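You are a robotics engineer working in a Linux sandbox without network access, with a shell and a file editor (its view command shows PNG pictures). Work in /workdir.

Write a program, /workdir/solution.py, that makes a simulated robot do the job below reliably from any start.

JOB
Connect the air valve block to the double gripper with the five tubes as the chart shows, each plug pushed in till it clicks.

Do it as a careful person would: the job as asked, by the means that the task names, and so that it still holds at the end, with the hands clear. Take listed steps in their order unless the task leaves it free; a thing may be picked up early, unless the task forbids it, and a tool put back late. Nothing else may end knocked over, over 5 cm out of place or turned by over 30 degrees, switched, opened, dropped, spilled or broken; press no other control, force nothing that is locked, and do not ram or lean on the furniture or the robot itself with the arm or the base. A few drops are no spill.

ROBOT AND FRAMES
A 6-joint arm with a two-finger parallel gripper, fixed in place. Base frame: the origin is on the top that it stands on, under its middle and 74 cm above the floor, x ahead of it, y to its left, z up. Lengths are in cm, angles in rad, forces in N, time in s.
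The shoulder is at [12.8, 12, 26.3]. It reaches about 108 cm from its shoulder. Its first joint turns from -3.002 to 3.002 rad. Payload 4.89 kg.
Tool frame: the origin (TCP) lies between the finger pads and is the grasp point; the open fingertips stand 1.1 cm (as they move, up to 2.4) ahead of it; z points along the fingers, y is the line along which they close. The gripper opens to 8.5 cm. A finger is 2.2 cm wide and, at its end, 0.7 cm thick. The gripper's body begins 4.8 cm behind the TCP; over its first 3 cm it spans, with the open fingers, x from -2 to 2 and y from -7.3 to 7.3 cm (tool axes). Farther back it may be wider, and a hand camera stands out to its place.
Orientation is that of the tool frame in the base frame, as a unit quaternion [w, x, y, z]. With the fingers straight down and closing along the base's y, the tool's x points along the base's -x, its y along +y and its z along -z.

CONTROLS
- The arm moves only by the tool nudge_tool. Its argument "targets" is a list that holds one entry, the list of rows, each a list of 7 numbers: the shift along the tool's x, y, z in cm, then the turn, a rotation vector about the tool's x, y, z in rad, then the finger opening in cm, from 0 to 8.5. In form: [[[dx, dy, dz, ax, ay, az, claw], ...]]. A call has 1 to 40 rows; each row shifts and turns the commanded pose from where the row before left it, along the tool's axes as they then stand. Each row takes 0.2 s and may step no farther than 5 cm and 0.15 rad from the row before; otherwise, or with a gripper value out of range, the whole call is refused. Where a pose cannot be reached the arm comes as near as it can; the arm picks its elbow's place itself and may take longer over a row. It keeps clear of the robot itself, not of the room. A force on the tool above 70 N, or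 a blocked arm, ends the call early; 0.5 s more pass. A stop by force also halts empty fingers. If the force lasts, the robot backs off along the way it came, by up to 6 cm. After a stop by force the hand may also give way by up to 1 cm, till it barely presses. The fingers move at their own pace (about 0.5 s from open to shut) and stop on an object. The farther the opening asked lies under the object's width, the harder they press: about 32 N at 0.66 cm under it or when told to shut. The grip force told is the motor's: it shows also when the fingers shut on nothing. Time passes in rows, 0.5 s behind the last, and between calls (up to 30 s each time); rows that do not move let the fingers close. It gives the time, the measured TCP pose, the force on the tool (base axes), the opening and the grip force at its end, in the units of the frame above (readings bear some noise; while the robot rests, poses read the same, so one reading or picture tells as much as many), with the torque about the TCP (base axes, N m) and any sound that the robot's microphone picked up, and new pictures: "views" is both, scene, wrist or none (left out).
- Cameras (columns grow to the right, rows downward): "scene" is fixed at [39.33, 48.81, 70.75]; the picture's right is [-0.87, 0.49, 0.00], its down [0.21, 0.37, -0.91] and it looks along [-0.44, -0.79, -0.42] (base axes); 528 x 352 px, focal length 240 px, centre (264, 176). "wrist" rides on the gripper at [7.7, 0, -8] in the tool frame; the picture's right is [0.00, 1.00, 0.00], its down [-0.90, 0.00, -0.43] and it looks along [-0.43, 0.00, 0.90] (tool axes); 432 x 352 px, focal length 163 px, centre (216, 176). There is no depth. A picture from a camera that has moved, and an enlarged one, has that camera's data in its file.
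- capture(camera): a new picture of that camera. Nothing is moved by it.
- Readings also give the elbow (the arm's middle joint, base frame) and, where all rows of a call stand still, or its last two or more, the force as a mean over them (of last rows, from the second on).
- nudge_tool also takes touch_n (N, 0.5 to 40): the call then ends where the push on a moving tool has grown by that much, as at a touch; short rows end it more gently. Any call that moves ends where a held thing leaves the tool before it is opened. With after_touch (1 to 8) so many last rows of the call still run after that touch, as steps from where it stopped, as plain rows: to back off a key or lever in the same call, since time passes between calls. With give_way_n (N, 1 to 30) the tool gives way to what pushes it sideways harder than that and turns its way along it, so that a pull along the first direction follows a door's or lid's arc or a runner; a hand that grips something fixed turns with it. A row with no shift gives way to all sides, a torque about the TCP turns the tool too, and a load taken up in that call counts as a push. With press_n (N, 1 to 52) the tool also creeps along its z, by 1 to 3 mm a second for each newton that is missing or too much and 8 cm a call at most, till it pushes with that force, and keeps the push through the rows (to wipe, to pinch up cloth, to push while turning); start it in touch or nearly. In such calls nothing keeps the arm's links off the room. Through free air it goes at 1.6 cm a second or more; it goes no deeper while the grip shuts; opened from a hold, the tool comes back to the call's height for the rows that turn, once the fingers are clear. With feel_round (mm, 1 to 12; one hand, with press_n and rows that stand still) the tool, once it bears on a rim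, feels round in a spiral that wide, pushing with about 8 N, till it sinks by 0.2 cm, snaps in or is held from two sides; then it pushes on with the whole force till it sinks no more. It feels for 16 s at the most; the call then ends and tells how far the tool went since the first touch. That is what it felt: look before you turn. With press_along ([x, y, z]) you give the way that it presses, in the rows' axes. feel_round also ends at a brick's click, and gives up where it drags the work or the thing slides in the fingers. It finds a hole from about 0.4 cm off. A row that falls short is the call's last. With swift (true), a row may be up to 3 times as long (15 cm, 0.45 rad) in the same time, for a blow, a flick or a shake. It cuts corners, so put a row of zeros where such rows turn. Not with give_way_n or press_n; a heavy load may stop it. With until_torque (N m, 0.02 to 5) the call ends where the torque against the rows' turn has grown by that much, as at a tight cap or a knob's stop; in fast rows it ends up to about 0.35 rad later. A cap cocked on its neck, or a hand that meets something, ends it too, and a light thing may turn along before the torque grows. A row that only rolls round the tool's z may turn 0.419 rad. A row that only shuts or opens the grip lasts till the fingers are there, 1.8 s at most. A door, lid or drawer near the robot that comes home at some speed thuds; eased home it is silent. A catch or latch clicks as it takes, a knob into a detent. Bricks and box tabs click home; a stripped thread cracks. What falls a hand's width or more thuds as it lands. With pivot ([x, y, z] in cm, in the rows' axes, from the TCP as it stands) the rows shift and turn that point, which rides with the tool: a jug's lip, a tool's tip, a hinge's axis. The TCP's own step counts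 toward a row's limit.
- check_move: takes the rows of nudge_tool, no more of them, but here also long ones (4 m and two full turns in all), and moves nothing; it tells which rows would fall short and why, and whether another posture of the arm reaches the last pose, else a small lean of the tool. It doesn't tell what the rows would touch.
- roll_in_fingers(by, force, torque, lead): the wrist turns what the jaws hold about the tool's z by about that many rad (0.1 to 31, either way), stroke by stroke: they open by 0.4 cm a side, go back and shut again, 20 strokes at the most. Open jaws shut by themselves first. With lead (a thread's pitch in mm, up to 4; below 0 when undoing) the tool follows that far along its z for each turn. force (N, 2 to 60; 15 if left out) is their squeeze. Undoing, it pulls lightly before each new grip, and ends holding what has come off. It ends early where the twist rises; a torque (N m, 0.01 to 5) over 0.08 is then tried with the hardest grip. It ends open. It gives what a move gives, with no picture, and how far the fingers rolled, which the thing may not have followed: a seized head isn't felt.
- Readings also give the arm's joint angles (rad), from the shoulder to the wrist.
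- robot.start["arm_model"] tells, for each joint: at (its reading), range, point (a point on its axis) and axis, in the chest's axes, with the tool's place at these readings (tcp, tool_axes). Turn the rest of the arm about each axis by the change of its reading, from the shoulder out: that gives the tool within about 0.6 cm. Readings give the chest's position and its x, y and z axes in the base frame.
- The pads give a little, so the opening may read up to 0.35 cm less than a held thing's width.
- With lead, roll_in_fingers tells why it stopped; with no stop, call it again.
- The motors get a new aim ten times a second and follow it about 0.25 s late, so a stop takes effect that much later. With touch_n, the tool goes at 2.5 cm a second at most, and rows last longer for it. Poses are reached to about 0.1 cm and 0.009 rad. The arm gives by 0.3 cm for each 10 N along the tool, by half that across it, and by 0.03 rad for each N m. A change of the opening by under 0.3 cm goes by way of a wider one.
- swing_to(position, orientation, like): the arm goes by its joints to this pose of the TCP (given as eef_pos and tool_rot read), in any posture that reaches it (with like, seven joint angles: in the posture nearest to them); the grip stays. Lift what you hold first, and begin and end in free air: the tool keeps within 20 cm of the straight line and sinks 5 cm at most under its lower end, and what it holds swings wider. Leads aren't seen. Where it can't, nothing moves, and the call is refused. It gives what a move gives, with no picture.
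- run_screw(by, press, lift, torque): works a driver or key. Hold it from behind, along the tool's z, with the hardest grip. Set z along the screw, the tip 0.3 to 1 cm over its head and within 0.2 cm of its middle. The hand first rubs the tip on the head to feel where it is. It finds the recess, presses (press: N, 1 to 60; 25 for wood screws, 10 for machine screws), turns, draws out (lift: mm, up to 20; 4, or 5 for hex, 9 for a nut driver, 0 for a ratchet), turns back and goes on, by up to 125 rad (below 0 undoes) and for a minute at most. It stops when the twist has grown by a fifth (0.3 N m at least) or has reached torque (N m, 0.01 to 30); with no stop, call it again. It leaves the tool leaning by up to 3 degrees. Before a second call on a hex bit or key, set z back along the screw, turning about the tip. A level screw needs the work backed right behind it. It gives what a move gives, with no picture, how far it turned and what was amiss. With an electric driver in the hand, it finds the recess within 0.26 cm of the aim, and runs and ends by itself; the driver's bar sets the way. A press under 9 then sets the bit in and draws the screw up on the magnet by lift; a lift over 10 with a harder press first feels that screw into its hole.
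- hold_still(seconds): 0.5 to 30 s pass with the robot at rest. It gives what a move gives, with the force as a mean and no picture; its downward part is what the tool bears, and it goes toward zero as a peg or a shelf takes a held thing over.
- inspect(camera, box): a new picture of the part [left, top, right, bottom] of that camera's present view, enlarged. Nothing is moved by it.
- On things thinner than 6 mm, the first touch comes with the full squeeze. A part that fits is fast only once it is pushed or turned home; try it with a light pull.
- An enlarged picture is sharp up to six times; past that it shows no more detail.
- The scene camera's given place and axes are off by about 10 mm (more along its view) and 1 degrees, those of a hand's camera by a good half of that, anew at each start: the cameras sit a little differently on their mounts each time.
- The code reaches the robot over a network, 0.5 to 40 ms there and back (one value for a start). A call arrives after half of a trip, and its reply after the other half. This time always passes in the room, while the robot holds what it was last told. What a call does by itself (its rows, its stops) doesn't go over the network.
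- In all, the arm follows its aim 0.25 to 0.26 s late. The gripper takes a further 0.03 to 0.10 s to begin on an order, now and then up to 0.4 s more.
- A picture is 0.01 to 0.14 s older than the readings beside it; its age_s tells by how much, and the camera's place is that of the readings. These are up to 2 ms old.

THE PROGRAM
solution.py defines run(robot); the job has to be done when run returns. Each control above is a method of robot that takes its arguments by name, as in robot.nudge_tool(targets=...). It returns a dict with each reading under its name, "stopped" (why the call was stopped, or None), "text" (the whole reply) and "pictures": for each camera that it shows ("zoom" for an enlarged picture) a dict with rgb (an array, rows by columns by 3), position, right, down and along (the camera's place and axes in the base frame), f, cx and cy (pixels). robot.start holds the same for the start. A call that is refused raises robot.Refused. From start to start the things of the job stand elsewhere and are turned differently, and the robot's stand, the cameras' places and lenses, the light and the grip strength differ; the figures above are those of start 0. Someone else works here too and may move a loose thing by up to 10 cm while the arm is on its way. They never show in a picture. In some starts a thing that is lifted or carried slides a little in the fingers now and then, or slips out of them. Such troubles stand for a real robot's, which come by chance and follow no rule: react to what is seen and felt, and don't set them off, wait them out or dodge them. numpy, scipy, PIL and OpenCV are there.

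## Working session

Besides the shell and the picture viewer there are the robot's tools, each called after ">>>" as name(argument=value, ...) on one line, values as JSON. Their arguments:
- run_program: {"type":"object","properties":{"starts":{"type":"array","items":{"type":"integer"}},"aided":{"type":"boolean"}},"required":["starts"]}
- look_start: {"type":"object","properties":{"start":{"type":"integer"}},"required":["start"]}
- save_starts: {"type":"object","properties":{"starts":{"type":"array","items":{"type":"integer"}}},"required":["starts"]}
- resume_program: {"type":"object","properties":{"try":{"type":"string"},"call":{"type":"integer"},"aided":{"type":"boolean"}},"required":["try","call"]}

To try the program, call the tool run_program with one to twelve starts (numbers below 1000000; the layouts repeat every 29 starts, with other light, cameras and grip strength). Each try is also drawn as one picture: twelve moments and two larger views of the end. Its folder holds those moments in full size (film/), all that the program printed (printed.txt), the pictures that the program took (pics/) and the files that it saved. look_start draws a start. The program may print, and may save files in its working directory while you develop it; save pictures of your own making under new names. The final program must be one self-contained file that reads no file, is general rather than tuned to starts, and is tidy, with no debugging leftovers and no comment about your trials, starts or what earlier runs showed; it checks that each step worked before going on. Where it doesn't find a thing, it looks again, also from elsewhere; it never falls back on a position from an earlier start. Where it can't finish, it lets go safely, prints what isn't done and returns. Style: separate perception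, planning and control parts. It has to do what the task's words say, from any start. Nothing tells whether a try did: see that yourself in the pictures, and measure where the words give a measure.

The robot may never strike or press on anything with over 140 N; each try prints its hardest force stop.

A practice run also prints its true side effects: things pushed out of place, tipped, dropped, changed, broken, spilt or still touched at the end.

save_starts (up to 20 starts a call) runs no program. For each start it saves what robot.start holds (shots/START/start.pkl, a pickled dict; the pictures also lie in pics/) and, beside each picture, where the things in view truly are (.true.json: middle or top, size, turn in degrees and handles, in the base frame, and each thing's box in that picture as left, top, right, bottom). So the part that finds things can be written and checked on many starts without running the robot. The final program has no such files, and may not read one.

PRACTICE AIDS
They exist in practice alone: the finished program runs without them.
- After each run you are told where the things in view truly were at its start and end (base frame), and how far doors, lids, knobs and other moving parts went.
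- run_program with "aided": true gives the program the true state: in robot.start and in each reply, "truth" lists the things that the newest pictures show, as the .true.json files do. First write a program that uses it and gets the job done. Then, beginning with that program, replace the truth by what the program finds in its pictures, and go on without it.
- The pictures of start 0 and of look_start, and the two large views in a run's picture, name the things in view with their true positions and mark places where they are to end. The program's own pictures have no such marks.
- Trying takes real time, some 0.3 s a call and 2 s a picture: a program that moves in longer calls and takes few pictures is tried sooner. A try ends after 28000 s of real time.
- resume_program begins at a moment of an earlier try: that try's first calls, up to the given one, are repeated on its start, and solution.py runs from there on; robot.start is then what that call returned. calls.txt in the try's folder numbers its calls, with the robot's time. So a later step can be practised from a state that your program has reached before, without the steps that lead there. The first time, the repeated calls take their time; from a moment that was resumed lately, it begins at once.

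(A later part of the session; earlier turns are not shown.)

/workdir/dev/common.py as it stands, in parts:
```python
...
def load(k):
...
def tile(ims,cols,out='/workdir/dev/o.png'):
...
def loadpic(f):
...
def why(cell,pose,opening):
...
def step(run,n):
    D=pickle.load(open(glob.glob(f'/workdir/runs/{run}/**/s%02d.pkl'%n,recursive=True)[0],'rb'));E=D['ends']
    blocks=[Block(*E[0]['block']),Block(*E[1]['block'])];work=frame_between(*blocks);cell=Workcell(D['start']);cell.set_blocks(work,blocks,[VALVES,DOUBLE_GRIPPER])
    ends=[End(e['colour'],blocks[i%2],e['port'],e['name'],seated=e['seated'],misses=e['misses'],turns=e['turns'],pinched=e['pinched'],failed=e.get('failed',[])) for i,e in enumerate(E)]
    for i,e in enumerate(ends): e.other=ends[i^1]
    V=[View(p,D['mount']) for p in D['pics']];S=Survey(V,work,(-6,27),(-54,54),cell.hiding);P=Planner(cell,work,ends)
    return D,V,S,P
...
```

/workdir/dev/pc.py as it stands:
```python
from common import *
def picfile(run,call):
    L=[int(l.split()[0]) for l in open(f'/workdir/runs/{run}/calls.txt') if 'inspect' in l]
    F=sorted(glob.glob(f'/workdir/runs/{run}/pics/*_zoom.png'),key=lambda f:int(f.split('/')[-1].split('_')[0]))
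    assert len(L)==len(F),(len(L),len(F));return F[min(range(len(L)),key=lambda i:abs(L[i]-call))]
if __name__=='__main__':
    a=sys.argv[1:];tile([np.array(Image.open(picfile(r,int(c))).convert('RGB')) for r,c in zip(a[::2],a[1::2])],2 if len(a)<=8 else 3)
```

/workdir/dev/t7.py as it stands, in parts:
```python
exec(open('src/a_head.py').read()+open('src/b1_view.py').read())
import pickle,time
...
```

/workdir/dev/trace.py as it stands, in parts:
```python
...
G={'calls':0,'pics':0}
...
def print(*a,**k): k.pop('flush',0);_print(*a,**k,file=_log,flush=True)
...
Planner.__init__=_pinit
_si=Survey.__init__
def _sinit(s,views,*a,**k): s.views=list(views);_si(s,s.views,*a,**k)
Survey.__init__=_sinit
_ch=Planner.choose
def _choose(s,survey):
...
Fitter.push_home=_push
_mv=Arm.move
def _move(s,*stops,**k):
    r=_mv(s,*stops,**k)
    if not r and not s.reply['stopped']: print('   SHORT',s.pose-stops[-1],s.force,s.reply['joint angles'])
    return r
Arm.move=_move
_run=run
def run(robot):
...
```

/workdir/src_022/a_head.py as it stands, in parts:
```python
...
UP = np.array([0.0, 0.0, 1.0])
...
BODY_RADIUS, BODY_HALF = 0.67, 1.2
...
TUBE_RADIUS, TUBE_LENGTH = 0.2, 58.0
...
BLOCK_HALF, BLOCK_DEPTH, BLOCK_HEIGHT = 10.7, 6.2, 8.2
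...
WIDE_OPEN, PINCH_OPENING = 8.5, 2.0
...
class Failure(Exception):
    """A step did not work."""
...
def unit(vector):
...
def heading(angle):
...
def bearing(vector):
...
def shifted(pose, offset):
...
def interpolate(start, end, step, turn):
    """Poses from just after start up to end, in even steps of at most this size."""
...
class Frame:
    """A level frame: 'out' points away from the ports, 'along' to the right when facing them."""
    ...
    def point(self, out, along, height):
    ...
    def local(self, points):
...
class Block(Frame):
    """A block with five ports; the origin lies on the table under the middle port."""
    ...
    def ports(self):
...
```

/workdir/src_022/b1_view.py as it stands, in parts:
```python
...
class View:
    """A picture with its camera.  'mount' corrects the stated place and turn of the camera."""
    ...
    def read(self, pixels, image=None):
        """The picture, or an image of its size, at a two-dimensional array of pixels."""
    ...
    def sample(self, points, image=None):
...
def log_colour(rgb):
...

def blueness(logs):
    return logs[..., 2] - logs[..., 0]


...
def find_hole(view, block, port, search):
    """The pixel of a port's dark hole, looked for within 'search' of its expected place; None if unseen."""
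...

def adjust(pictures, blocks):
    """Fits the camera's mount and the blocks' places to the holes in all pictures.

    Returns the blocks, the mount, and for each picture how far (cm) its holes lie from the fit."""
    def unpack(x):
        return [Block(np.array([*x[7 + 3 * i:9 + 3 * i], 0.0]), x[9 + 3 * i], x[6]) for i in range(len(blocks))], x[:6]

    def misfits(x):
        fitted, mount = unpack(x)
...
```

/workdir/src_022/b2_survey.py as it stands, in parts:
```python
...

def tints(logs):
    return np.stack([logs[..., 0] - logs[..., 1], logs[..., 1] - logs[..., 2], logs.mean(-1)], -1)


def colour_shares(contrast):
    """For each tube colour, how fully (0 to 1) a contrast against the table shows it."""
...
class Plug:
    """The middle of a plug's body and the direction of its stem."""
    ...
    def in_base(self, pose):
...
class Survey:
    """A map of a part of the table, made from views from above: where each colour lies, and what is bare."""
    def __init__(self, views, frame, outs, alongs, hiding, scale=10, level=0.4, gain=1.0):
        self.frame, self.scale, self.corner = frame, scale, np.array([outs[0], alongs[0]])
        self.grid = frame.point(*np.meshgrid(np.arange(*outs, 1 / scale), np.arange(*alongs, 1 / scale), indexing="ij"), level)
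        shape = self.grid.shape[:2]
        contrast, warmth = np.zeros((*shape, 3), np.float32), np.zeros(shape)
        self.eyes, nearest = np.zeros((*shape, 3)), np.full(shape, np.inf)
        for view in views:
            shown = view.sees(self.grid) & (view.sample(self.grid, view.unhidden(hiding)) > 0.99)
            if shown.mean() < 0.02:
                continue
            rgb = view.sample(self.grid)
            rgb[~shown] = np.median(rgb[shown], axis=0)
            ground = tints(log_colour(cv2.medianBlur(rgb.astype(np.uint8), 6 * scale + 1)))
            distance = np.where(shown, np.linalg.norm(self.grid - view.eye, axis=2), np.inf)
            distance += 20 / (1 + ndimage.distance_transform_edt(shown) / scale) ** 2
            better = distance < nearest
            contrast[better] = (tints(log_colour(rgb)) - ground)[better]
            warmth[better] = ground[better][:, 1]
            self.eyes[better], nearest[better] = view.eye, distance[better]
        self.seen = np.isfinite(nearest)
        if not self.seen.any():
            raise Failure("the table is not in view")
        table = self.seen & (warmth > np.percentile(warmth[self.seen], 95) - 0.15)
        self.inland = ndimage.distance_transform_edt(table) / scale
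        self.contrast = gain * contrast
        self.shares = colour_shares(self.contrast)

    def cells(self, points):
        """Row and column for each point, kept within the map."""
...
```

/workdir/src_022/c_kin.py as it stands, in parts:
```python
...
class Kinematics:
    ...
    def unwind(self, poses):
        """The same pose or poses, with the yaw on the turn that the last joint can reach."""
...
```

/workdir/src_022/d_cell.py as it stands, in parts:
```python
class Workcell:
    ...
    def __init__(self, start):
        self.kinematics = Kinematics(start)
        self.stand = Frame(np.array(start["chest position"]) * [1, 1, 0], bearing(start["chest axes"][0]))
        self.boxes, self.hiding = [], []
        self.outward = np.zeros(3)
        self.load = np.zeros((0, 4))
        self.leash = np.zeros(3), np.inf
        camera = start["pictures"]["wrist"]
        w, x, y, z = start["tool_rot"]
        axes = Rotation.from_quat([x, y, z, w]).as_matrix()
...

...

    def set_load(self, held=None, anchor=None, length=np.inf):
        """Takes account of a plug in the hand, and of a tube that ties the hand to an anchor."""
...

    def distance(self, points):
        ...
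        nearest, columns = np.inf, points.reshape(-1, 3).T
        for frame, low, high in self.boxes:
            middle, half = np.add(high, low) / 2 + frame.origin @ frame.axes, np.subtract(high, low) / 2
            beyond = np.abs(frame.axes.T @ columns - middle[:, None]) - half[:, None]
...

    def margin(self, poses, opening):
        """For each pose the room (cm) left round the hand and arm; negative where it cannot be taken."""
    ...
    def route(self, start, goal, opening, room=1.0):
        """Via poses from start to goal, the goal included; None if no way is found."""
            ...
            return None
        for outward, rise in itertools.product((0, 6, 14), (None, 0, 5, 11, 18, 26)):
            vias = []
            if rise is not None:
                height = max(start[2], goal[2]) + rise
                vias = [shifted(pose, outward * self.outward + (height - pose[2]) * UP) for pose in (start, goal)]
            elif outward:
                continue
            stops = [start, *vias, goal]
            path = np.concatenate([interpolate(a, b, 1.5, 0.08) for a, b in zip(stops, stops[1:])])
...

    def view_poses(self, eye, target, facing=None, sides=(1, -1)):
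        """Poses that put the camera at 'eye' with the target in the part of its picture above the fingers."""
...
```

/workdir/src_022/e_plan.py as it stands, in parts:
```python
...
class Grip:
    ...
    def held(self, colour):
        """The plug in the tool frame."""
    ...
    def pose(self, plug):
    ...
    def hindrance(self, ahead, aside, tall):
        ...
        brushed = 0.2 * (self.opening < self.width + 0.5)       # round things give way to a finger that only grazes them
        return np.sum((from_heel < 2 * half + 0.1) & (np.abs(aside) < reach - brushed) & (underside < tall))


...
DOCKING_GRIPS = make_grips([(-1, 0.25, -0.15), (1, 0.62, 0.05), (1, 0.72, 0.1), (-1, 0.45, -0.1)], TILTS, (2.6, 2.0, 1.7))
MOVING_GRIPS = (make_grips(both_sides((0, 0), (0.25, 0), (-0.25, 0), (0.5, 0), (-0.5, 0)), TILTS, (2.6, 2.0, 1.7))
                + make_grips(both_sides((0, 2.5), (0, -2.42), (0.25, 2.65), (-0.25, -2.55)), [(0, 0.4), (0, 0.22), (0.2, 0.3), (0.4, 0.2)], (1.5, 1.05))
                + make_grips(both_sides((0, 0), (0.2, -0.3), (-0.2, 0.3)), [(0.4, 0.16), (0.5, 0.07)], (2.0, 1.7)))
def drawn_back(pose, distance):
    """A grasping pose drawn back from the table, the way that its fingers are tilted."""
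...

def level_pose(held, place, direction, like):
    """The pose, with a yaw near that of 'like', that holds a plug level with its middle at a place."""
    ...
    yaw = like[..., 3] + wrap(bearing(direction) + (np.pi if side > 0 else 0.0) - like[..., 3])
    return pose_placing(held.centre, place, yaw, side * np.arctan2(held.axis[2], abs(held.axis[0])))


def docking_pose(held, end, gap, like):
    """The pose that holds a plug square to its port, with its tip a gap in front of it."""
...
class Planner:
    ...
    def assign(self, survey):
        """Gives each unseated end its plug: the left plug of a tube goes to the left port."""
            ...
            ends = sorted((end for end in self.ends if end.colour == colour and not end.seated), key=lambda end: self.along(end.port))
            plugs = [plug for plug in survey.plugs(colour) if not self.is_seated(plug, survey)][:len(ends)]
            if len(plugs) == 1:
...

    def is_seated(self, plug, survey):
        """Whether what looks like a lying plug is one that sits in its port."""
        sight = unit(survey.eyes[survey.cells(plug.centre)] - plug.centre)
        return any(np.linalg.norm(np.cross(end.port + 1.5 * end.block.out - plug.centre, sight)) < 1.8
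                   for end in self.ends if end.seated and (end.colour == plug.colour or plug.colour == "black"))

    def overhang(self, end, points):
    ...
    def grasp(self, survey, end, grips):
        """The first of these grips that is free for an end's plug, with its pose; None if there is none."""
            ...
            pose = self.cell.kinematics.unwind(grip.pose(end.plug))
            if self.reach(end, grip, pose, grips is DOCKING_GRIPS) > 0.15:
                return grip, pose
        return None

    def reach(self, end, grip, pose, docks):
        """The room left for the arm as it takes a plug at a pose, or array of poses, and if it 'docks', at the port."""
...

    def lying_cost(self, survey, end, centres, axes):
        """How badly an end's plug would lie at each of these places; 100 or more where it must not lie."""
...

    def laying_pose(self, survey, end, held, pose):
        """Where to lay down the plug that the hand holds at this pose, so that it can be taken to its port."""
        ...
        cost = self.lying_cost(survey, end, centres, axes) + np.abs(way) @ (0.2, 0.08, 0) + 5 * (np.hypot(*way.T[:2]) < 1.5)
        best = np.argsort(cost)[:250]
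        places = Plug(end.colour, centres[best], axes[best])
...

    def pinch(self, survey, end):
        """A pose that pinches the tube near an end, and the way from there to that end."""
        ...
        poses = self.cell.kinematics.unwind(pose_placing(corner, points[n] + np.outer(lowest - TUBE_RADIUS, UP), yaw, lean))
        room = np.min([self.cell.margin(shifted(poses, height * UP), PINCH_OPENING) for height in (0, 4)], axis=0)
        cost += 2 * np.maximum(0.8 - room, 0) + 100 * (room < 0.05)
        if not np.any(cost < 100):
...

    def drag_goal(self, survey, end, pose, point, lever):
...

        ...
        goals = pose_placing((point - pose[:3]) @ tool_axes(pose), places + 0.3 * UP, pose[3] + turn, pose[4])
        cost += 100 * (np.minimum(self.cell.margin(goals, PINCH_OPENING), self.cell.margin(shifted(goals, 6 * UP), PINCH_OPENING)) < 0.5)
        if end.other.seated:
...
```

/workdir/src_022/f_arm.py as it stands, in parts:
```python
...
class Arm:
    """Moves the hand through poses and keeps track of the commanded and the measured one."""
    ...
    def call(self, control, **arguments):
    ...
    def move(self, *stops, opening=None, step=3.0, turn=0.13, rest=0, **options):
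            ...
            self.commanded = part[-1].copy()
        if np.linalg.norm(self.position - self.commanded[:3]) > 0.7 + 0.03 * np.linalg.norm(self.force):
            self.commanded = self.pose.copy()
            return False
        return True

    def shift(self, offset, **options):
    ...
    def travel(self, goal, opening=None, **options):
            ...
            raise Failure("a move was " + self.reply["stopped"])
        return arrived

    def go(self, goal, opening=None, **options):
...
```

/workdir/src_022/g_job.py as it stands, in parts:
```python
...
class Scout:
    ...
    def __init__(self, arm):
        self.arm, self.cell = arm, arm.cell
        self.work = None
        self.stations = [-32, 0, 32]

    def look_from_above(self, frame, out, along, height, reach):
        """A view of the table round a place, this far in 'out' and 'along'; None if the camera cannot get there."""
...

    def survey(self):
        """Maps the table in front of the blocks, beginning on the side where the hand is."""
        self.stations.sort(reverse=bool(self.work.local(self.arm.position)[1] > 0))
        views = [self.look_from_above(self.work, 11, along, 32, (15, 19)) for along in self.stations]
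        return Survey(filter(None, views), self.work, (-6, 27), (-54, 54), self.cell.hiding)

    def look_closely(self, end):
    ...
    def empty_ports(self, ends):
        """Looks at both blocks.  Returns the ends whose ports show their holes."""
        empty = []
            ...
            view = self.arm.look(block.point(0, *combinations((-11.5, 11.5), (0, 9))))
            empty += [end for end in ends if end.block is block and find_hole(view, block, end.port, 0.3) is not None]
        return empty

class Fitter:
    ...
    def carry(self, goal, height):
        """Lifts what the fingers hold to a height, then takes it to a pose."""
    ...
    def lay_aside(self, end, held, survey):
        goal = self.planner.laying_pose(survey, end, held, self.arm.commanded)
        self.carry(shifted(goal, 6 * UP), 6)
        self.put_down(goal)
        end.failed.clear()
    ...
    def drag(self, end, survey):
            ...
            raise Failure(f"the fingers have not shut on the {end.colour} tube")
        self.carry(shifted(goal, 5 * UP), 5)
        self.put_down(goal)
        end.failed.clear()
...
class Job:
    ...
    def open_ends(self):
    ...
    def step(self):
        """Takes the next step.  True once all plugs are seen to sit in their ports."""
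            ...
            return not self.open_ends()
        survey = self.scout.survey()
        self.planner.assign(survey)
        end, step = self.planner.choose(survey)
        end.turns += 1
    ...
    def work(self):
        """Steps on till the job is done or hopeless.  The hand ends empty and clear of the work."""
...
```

View /workdir/dev/o.png

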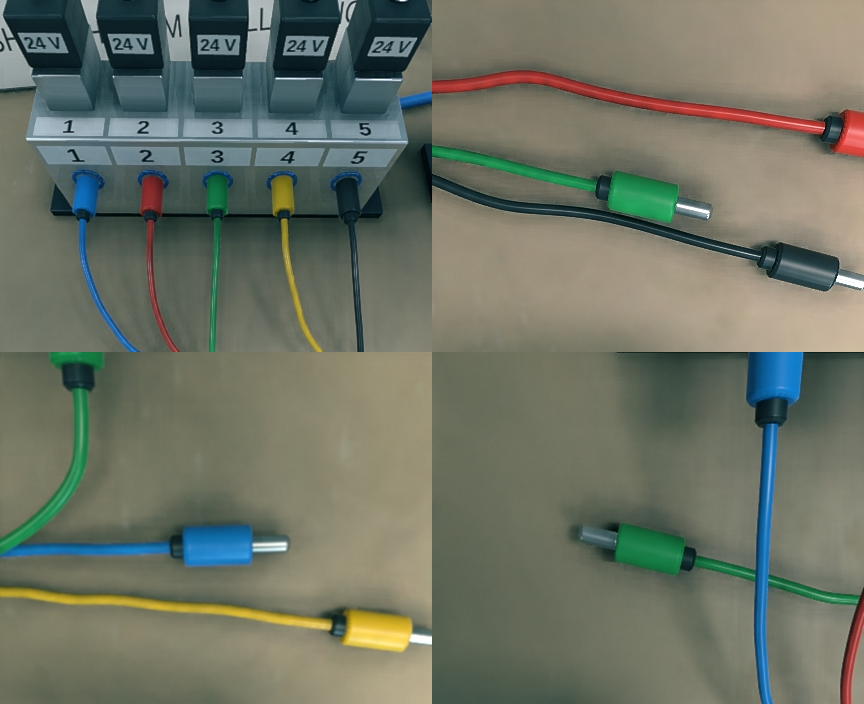

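```bash
cd /workdir; cat > dev/t33.py <<'E'
from pc import *
def occ(view,block):
    out,aside=np.meshgrid(np.linspace(0.9,1.9,5),np.linspace(-.3,.3,3));r=[]
    for port in block.ports():
        a,b,c=[np.median(tints(log_colour(view.sample(port+out[...,None]*block.out+(aside[...,None]+s)*block.along))).reshape(-1,3),0) for s in (0,-1.6,1.6)]
        r.append(min(np.linalg.norm(a-b),np.linalg.norm(a-c)))
    return np.array(r)
for run in sorted(glob.glob('/workdir/runs/022_*')):
    run=run.split('/')[-1];D=pickle.load(open(f'/workdir/runs/{run}/s01.pkl','rb'));blocks=[Block(*D['ends'][i]['block']) for i in (0,1)]
    import re;c=int(re.search(r'\[(\d+) \d+s\] empty_ports',open(f'/workdir/runs/{run}/trace.txt').read()).group(1))
    full=[occ(View(loadpic(picfile(run,c-2+2*i)),D['mount']),blocks[i]) for i in (0,1)]
    c=int(re.search(r'\[(\d+) \d+s\] measure_blocks',open(f'/workdir/runs/{run}/trace.txt').read()).group(1))
    emp=[occ(View(loadpic(picfile(run,c-k)),D['mount']),blocks[i]).max() for k,i in ((0,0),(2,1),(4,1),(6,0))]
    print(run,np.concatenate(full),'empty',np.array(emp))
D,V,S,P=step('022_start36',9);P.assign(S);cell=P.cell;W=P.work
e=[e for e in P.ends if e.name.startswith('port 1 of the valve')][0];g,pose=P.grasp(S,e,DOCKING_GRIPS);goal=drawn_back(pose,7)
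o,a,_=W.local(e.plug.centre);t=W.point(o,a,0)
for turn in np.pi,np.pi/2,-np.pi/2:
  for p in cell.view_poses(W.point(o,a,20),t,facing=W.angle+turn):
    print(turn,cell.margin(p,8.5),cell.route(p,goal,8.5) is not None,cell.margin(interpolate(p,goal,3,.2),8.5))
print(why(cell,goal,8.5))
E
cd dev; python3 t33.py
```

```text
022_start12 [1.3  1.17 1.35 1.08 0.03 1.13 1.5  1.23 0.78 1.23] empty [0.07 0.05 0.07 0.08]
022_start30 [1.36 1.21 1.32 1.04 0.13 1.16 1.49 1.17 0.85 1.1 ] empty [0.07 0.03 0.06 0.07]
022_start33 [1.32 1.08 1.45 1.17 0.28 1.05 1.53 1.21 0.85 1.17] empty [0.03 0.03 0.04 0.04]
022_start35 [1.32 1.17 1.42 1.15 0.08 1.15 1.5  1.23 0.85 1.1 ] empty [0.1  0.07 0.05 0.07]
022_start36 [1.39 1.22 1.39 1.04 0.15 1.19 1.54 1.12 0.92 1.13] empty [0.14 0.04 0.1  0.08]
022_start38 [1.25 1.15 1.39 1.24 0.26 1.1  1.55 1.18 0.83 1.21] empty [0.07 0.05 0.06 0.07]
022_start39 [1.29 1.18 1.38 1.12 0.11 1.19 1.5  1.19 0.81 1.18] empty [0.07 0.05 0.07 0.04]
022_start42 [1.26 1.17 1.38 1.12 0.1  1.13 1.46 1.2  0.88 1.21] empty [0.08 0.06 0.05 0.07]
022_start43 [1.23 1.12 1.42 1.14 0.12 1.06 1.55 1.2  0.8  1.15] empty [0.06 0.04 0.13 0.05]
022_start47 [1.27 1.2  1.33 1.15 0.1  1.17 1.44 1.22 0.85 1.14] empty [0.04 0.09 0.07 0.04]
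022_start61 [1.24 1.2  1.43 1.2  0.22 1.08 1.55 1.2  0.83 1.29] empty [0.04 0.05 0.07 0.04]
022_start77 [1.34 1.14 1.39 1.23 0.15 1.1  1.52 1.29 0.84 1.2 ] empty [0.09 0.04 0.08 0.07]
3.141592653589793 [-11.75] False [-11.75 -11.75 -11.75 -11.75 -11.75   1.58   9.35  10.66  10.41   9.79]
3.141592653589793 [-11.75] False [-11.75 -11.75 -11.75 -11.75 -11.75 -11.75  -6.97   7.34  10.35  10.46   9.79]
3.141592653589793 [-11.75] False [-11.75 -11.75 -11.75  -3.7    7.1   10.29  11.04  10.36   9.79]
3.141592653589793 [7.27] False [ 3.77  0.68 -0.35  1.13  4.3   8.2  10.23 10.87 10.61  9.79]
3.141592653589793 [5.8] False [  5.94  -0.92 -11.75 -11.75 -11.75  -3.38   3.3    9.07  10.4   10.67   9.79]
3.141592653589793 [1.33] True [ 1.38  2.95  5.56  8.69 10.24 11.07 11.34 10.56  9.79]
1.5707963267948966 [-11.75] False [-11.75  -7.4    9.79]
1.5707963267948966 [-11.75] False [-11.75 -11.75   9.79]
1.5707963267948966 [-11.75] False [-11.75 -11.75   8.8    9.79]
1.5707963267948966 [6.76] True [11.65 11.76 11.85 12.09 12.52 12.   11.54 11.27 11.19 10.53  9.91  9.66  9.84 10.46 10.62 10.23  9.94  9.79]
1.5707963267948966 [6.78] True [11.21 11.56 11.83 12.08 12.08 11.34 10.63  9.55  8.47  8.62  9.72 10.02 10.27 10.41 10.94 10.78 10.35 10.    9.79]
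1.5707963267948966 [6.44] True [11.75 11.8  11.91 12.25 12.23 12.02 11.84 11.12 10.09  9.37  9.07  9.27  9.96 10.49 10.12  9.88  9.79]
-1.5707963267948966 [6.76] True [11.65 11.76 11.85 12.09 12.52 12.   11.54 11.27 11.19 10.53  9.91  9.66  9.84 10.46 10.62 10.23  9.94  9.79]
-1.5707963267948966 [6.78] True [11.21 11.56 11.83 12.08 12.08 11.34 10.63  9.55  8.47  8.62  9.72 10.02 10.27 10.41 10.94 10.78 10.35 10.    9.79]
-1.5707963267948966 [6.44] True [11.75 11.8  11.91 12.25 12.23 12.02 11.84 11.12 10.09  9.37  9.07  9.27  9.96 10.49 10.12  9.88  9.79]
-1.5707963267948966 [-11.75] False [-11.75  -7.4    9.79]
-1.5707963267948966 [-11.75] False [-11.75 -11.75   9.79]
-1.5707963267948966 [-11.75] False [-11.75 -11.75   8.8    9.79]
margin 9.79 hand 13.86@[ 0.6  -6.75 -4.01  0.75] link 9.79@16 slack 0.50 q [-1.32  1.18  0.7   2.12  1.63  0.24]
```

```bash
cd /workdir; python3 - <<'E'
def sub(p,*pairs):
    s=open(p).read()
    for a,b in zip(pairs[::2],pairs[1::2]):
        assert s.count(a)==1,(p,a,s.count(a));s=s.replace(a,b)
    open(p,'w').write(s)
sub('src/b1_view.py','''def adjust(pictures''','''def shows_plug(view, block, port):
    """Whether, in a view from the front and above, a plug's body stands out from the block's face below a port."""
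    out, aside = np.meshgrid(np.linspace(0.9, 1.9, 5), np.linspace(-0.3, 0.3, 3))
    patch = out[..., None] * block.out + aside[..., None] * block.along
    gaps = np.concatenate([place + patch for place in (block.ports()[1:] + block.ports()[:-1]) / 2])
    body, face = (np.median(tints(log_colour(view.sample(points))), axis=(0, 1)) for points in (port + patch, gaps))
    return np.linalg.norm(body - face) > 0.4


def adjust(pictures''','''def blueness(logs):''','''def tints(logs):
    return np.stack([logs[..., 0] - logs[..., 1], logs[..., 1] - logs[..., 2], logs.mean(-1)], -1)


def blueness(logs):''')
sub('src/b2_survey.py','''def tints(logs):
    return np.stack([logs[..., 0] - logs[..., 1], logs[..., 1] - logs[..., 2], logs.mean(-1)], -1)


''','','''        self.frame, self.scale, self.corner = frame, scale, np.array([outs[0], alongs[0]])
''','''        self.views, self.frame, self.scale, self.corner = list(views), frame, scale, np.array([outs[0], alongs[0]])
''','        for view in views:\n            shown','        for view in self.views:\n            shown')
sub('src/d_cell.py','self.boxes, self.hiding = [], []','self.boxes, self.hiding, self.seated = [], [], []',
'''    def set_load(''','''    def set_seated(self, ends):
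        """Takes account of the plugs of these ends, which stand out from their ports."""
        box = (0, -BODY_RADIUS, -BODY_RADIUS), (4, BODY_RADIUS, BODY_RADIUS)
        self.seated = [(Frame(end.port, end.block.angle), *box) for end in ends]

    def set_load(''','for frame, low, high in self.boxes:\n            middle','for frame, low, high in self.boxes + self.seated:\n            middle',
'''        for outward, rise in itertools.product((0, 6, 14), (None, 0, 5, 11, 18, 26)):
            vias = []
            if rise is not None:
                height = max(start[2], goal[2]) + rise
                vias = [shifted(pose, outward * self.outward + (height - pose[2]) * UP) for pose in (start, goal)]
            elif outward:
                continue
''','''        inward = heading(bearing(self.kinematics.base - goal[:3]))
        top = max(start[2], goal[2])
        detours = [[shifted(pose, offset + (top + rise - pose[2]) * UP) for pose in (start, goal)]
                   for offset in (0 * UP, 6 * self.outward, 14 * self.outward, 8 * inward) for rise in (0, 5, 11, 18, 26)]
        for vias in [[], *detours]:
''')
sub('src/f_arm.py','''        if np.linalg.norm(self.position - self.commanded[:3]) > 0.7 + 0.03 * np.linalg.norm(self.force):
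            self.commanded = self.pose.copy()
            return False
        return True
''','''        return True
''','''        return arrived
''','''        if arrived and np.linalg.norm(self.position - goal[:3]) > 0.25:
            self.read(self.call("hold_still", seconds=0.5))
        if np.linalg.norm(self.position - goal[:3]) > 0.8:
            self.commanded = self.pose.copy()
            return False
        return arrived
''')
sub('src/e_plan.py','''        return np.sum((from_heel <''','''        if self.width < 1 and self.depth < 0.25:                # fingers that stay this high may press a tube down
            tall = np.where(tall < 1, 2 * TUBE_RADIUS, tall)
        return np.sum((from_heel <''',
'''def level_pose(held, place, direction, like):''','''def level_pose(held, place, direction, like, roll=0.0):''',
'''np.arctan2(held.axis[2], abs(held.axis[0])))''','''np.arctan2(held.axis[2], abs(held.axis[0])), roll)''',
'''if not self.is_seated(plug, survey)][:len(ends)]''','''if self.lies_loose(plug, survey)][:len(ends)]''',
'''    def is_seated(self, plug, survey):
        """Whether what looks like a lying plug is one that sits in its port."""
        sight = unit(survey.eyes[survey.cells(plug.centre)] - plug.centre)
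        return any(np.linalg.norm(np.cross(end.port + 1.5 * end.block.out - plug.centre, sight)) < 1.8
                   for end in self.ends if end.seated and (end.colour == plug.colour or plug.colour == "black"))
''','''    def lies_loose(self, plug, survey):
        """Whether what looks like a lying plug is one, and neither a part of a block nor a plug in its port."""
        if any(end.block.local(plug.centre)[0] < 0.3 and abs(end.block.local(plug.centre)[1]) < BLOCK_HALF + 3 for end in self.ends):
            return False
        sight = unit(survey.eyes[survey.cells(plug.centre)] - plug.centre)
        return not any(np.linalg.norm(np.cross(end.port + 1.5 * end.block.out - plug.centre, sight)) < 1.8
                       for end in self.ends if end.seated and plug.colour in (end.colour, "black"))
''',
'''            if self.reach(end, grip, pose, grips is DOCKING_GRIPS) > 0.15:
''','''            if self.room_to_take(grip, pose) > 0.15 and (grips is not DOCKING_GRIPS or self.can_dock(end, grip, pose)):
''')
s=open('src/e_plan.py').read()
a=s.index('    def reach(');b=s.index('    def lying_cost')
s=s[:a]+'''    def room(self, stages, opening):
        """The least room for the arm over these stages, each a pose or an array of poses."""
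        return self.cell.margin(np.reshape(stages, (-1, 6)), opening).reshape(len(stages), -1).min(0)

    def room_to_take(self, grip, pose):
        return self.room([drawn_back(pose, distance) for distance in (0, 2, 4.5, 7)], grip.opening)

    def can_dock(self, end, grip, pose):
        return self.room([docking_pose(grip.held(end.colour), end, gap, pose) for gap in (-1.4, 4)], grip.opening) > 0.15

'''+s[b:]
a=s.index('        best = np.argsort(cost)[:250]');b=s.index('    def pinch')
s=s[:a]+'''        goals = np.array([level_pose(held, centres, axes, pose, roll) for roll in (0, pose[5])])
        free = np.array([self.room([poses, drawn_back(poses, 6)], 2.6) > 0.5 for poses in goals])
        cost += 1.0 * ~free[0] + 100 * ~free.any(0)
        best = np.argsort(cost)[:200]
        cost = cost[best] + self.docking_cost(end, centres[best], self.work.angle + outward * np.pi / 2)
        if cost.min() >= 100:
            raise Failure(f"there is no place to lay the plug for {end.name}")
        place = best[cost.argmin()]
        return goals[free[:, place].argmax(), place]

    def docking_cost(self, end, centres, angle):
        """How awkward it is to take a plug from each of these places to its port, even if it springs round a little."""
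        costs = np.full((2, len(centres)), 10.0)
        for cost, spring in zip(costs, (-0.2, 0.2)):
            plugs = Plug(end.colour, centres, np.tile(heading(angle + spring), (len(centres), 1)))
            for grip in (grip for grip in DOCKING_GRIPS if grip.opening > 2 and grip.rake in (0.25, 0.62) and grip.depth > 0.25):
                poses = self.cell.kinematics.unwind(grip.pose(plugs))
                usable = (self.room_to_take(grip, poses) > 0.8) & self.can_dock(end, grip, poses)
                cost[usable] = np.minimum(cost[usable], 10 * grip.roll ** 2)
        return costs.sum(0)

'''+s[b:]
s=s.replace('''        room = np.min([self.cell.margin(shifted(poses, height * UP), PINCH_OPENING) for height in (0, 4)], axis=0)
''','''        room = self.room([poses, shifted(poses, 4 * UP)], PINCH_OPENING)
''').replace('''(np.minimum(self.cell.margin(goals, PINCH_OPENING), self.cell.margin(shifted(goals, 6 * UP), PINCH_OPENING)) < 0.5)''','''(self.room([goals, shifted(goals, 6 * UP)], PINCH_OPENING) < 0.5)''')
open('src/e_plan.py','w').write(s)
sub('src/g_job.py','''        self.work = None
        self.stations = [-32, 0, 32]
''','''        self.work = None
''','''    def survey(self):
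        """Maps the table in front of the blocks, beginning on the side where the hand is."""
        self.stations.sort(reverse=bool(self.work.local(self.arm.position)[1] > 0))
        views = [self.look_from_above(self.work, 11, along, 32, (15, 19)) for along in self.stations]
        return Survey(filter(None, views), self.work, (-6, 27), (-54, 54), self.cell.hiding)
''','''    def survey(self, out=11, alongs=(-32, 0, 32), views=()):
        """Maps the table from a row of places, beginning on the side where the hand is, and from earlier views."""
        alongs = sorted(alongs, reverse=bool(self.work.local(self.arm.position)[1] > 0))
        views = [*views, *(self.look_from_above(self.work, out, along, 32, (15, 19)) for along in alongs)]
        return Survey(filter(None, views), self.work, (-10, 27), (-54, 54), self.cell.hiding)
''','''Returns the ends whose ports show their holes."""''','''Returns the ends whose ports show no plug."""''',
'''find_hole(view, block, end.port, 0.3) is not None]''','''not shows_plug(view, block, end.port)]''',
'''        survey = self.scout.survey()
        self.planner.assign(survey)
''','''        self.arm.cell.set_seated([end for end in self.ends if end.seated])
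        survey = self.scout.survey()
        self.planner.assign(survey)
        if not all(end.plug for end in self.open_ends()):
            survey = self.scout.survey(0, (-36, 36), survey.views)
            self.planner.assign(survey)
''','''        self.carry(shifted(goal, 6 * UP), 6)
''','''        self.carry(drawn_back(goal, 6), 6)
''','''        self.carry(shifted(goal, 5 * UP), 5)
''','''        self.carry(drawn_back(goal, 5), 5)
''')
sub('dev/trace.py','''_si=Survey.__init__
def _sinit(s,views,*a,**k): s.views=list(views);_si(s,s.views,*a,**k)
Survey.__init__=_sinit
''','','''_mv=Arm.move
def _move(s,*stops,**k):
    r=_mv(s,*stops,**k)
    if not r and not s.reply['stopped']: print('   SHORT',s.pose-stops[-1],s.force,s.reply['joint angles'])
    return r
Arm.move=_move
''','''_mv=Arm.travel
def _move(s,goal,*a,**k):
    c=G['calls'];r=_mv(s,goal,*a,**k)
    if not r and G['calls']>c: print('   SHORT',s.pose-goal,s.force,s.reply['joint angles'])
    return r
Arm.travel=_move
''')
sub('dev/common.py','S=Survey(V,work,(-6,27),(-54,54),cell.hiding);P=Planner','cell.set_seated([e for e in ends if e.seated]);S=Survey(V,work,(-10,27),(-54,54),cell.hiding);P=Planner')
E
sh dev/mk.sh dev/trace.py; cat > dev/t33.py <<'E'
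from pc import *
import re
def occ(view,block):
    r=[]
    for port in block.ports():
        out, aside = np.meshgrid(np.linspace(0.9, 1.9, 5), np.linspace(-0.3, 0.3, 3))
        patch = out[..., None] * block.out + aside[..., None] * block.along
        gaps = np.concatenate([place + patch for place in (block.ports()[1:] + block.ports()[:-1]) / 2])
        body, face = (np.median(tints(log_colour(view.sample(points))), axis=(0, 1)) for points in (port + patch, gaps));r.append(np.linalg.norm(body-face))
    return np.array(r)
for run in sorted(glob.glob('/workdir/runs/022_*')):
    run=run.split('/')[-1];D=pickle.load(open(f'/workdir/runs/{run}/s01.pkl','rb'));blocks=[Block(*D['ends'][i]['block']) for i in (0,1)]
    c=int(re.search(r'\[(\d+) \d+s\] empty_ports',open(f'/workdir/runs/{run}/trace.txt').read()).group(1))
    full=[occ(View(loadpic(picfile(run,c-2+2*i)),D['mount']),blocks[i]) for i in (0,1)]
    c=int(re.search(r'\[(\d+) \d+s\] measure_blocks',open(f'/workdir/runs/{run}/trace.txt').read()).group(1))
    emp=[occ(View(loadpic(picfile(run,c-k)),D['mount']),blocks[i]).max() for k,i in ((0,0),(2,1),(4,1),(6,0))]
    print(run,np.concatenate(full).min().round(2),'empty',np.array(emp),end=' | ')
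print()
for run,n,name in ('022_start47',5,'port 2 of the g'),('022_start30',17,'port 3 of the v'),('022_start30',1,'port 2 of the g'),('022_start43',14,'port 3 of the g'),('022_start61',11,'port 3 of the g'),('022_start47',10,'port 4 of the g'),('022_start42',18,'port 5 of the g'):
    D,V,S,P=step(run,n);P.assign(S);W=P.work;e=[e for e in P.ends if e.name.startswith(name)][0];t=time.time()
    if not e.plug: print(run,n,'unseen');continue
    d=P.grasp(S,e,DOCKING_GRIPS);m=P.grasp(S,e,MOVING_GRIPS);print(run,n,W.local(e.plug.centre),d and d[0],m and m[0])
    if m: h=m[0].held('red');L=P.laying_pose(S,e,h,m[1]);print('    lay',W.local(h.in_base(L).centre),L[5],time.time()-t)
E
cd dev; python3 t33.py
```

```text
022_start12 0.76 empty [0.13 0.12 0.2  0.21] | 022_start30 0.89 empty [0.14 0.11 0.18 0.16] | 022_start33 0.86 empty [0.03 0.06 0.06 0.11] | 022_start35 0.88 empty [0.17 0.15 0.17 0.15] | 022_start36 0.95 empty [0.14 0.1  0.22 0.18] | 022_start38 0.84 empty [0.1  0.06 0.09 0.1 ] | 022_start39 0.84 empty [0.12 0.07 0.11 0.09] | 022_start42 0.86 empty [0.14 0.14 0.19 0.14] | 022_start43 0.81 empty [0.08 0.07 0.14 0.13] | 022_start47 0.87 empty [0.1  0.18 0.15 0.17] | 022_start61 0.85 empty [0.08 0.1  0.15 0.11] | 022_start77 0.85 empty [0.13 0.08 0.14 0.14] | 
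022_start47 5 [ 6.83 27.09  0.67] Grip(side=1, rake=0.62, place=0.05, roll=-0.3, depth=0.26, opening=1.7) Grip(side=-1, rake=0, place=0, roll=0, depth=0.55, opening=2.0)
    lay [13.5  28.5   0.67] 0.0 3.041940212249756
022_start30 17 [  5.85 -26.65   0.67] Grip(side=-1, rake=0.25, place=-0.15, roll=-0.3, depth=0.26, opening=2.6) Grip(side=-1, rake=-0.25, place=0, roll=0, depth=0.55, opening=2.6)
    lay [  9.   -27.     0.67] 0.0 4.094212293624878
022_start30 1 [12.49 26.2   0.67] None Grip(side=-1, rake=-0.25, place=-2.55, roll=0, depth=0.22, opening=1.5)
    lay [16.5  28.5   0.67] 0.0 2.6273598670959473
022_start43 14 [ 5.95 36.02  0.67] None Grip(side=-1, rake=-0.25, place=0, roll=0, depth=0.55, opening=2.6)
    lay [15.   36.    0.67] 0.0 4.348005533218384
022_start61 11 [ 2.92 44.04  0.67] None Grip(side=1, rake=-0.5, place=0, roll=-0.2, depth=0.33, opening=2.6)
    lay [14.   39.    0.67] 0.0 4.503800868988037
022_start47 10 [-0.65 36.86  0.67] Grip(side=1, rake=0.62, place=0.05, roll=-0.3, depth=0.26, opening=2.6) Grip(side=1, rake=0.5, place=0, roll=-0.2, depth=0.33, opening=2.6)
    lay [ 4.5  37.5   0.67] 0.0 4.458454608917236
022_start42 18 [13.18 25.01  0.67] Grip(side=1, rake=0.62, place=0.05, roll=0, depth=0.55, opening=2.6) Grip(side=-1, rake=0.5, place=0, roll=0, depth=0.55, opening=2.6)
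    lay [16.   30.    0.67] 0.0 3.5708770751953125
```

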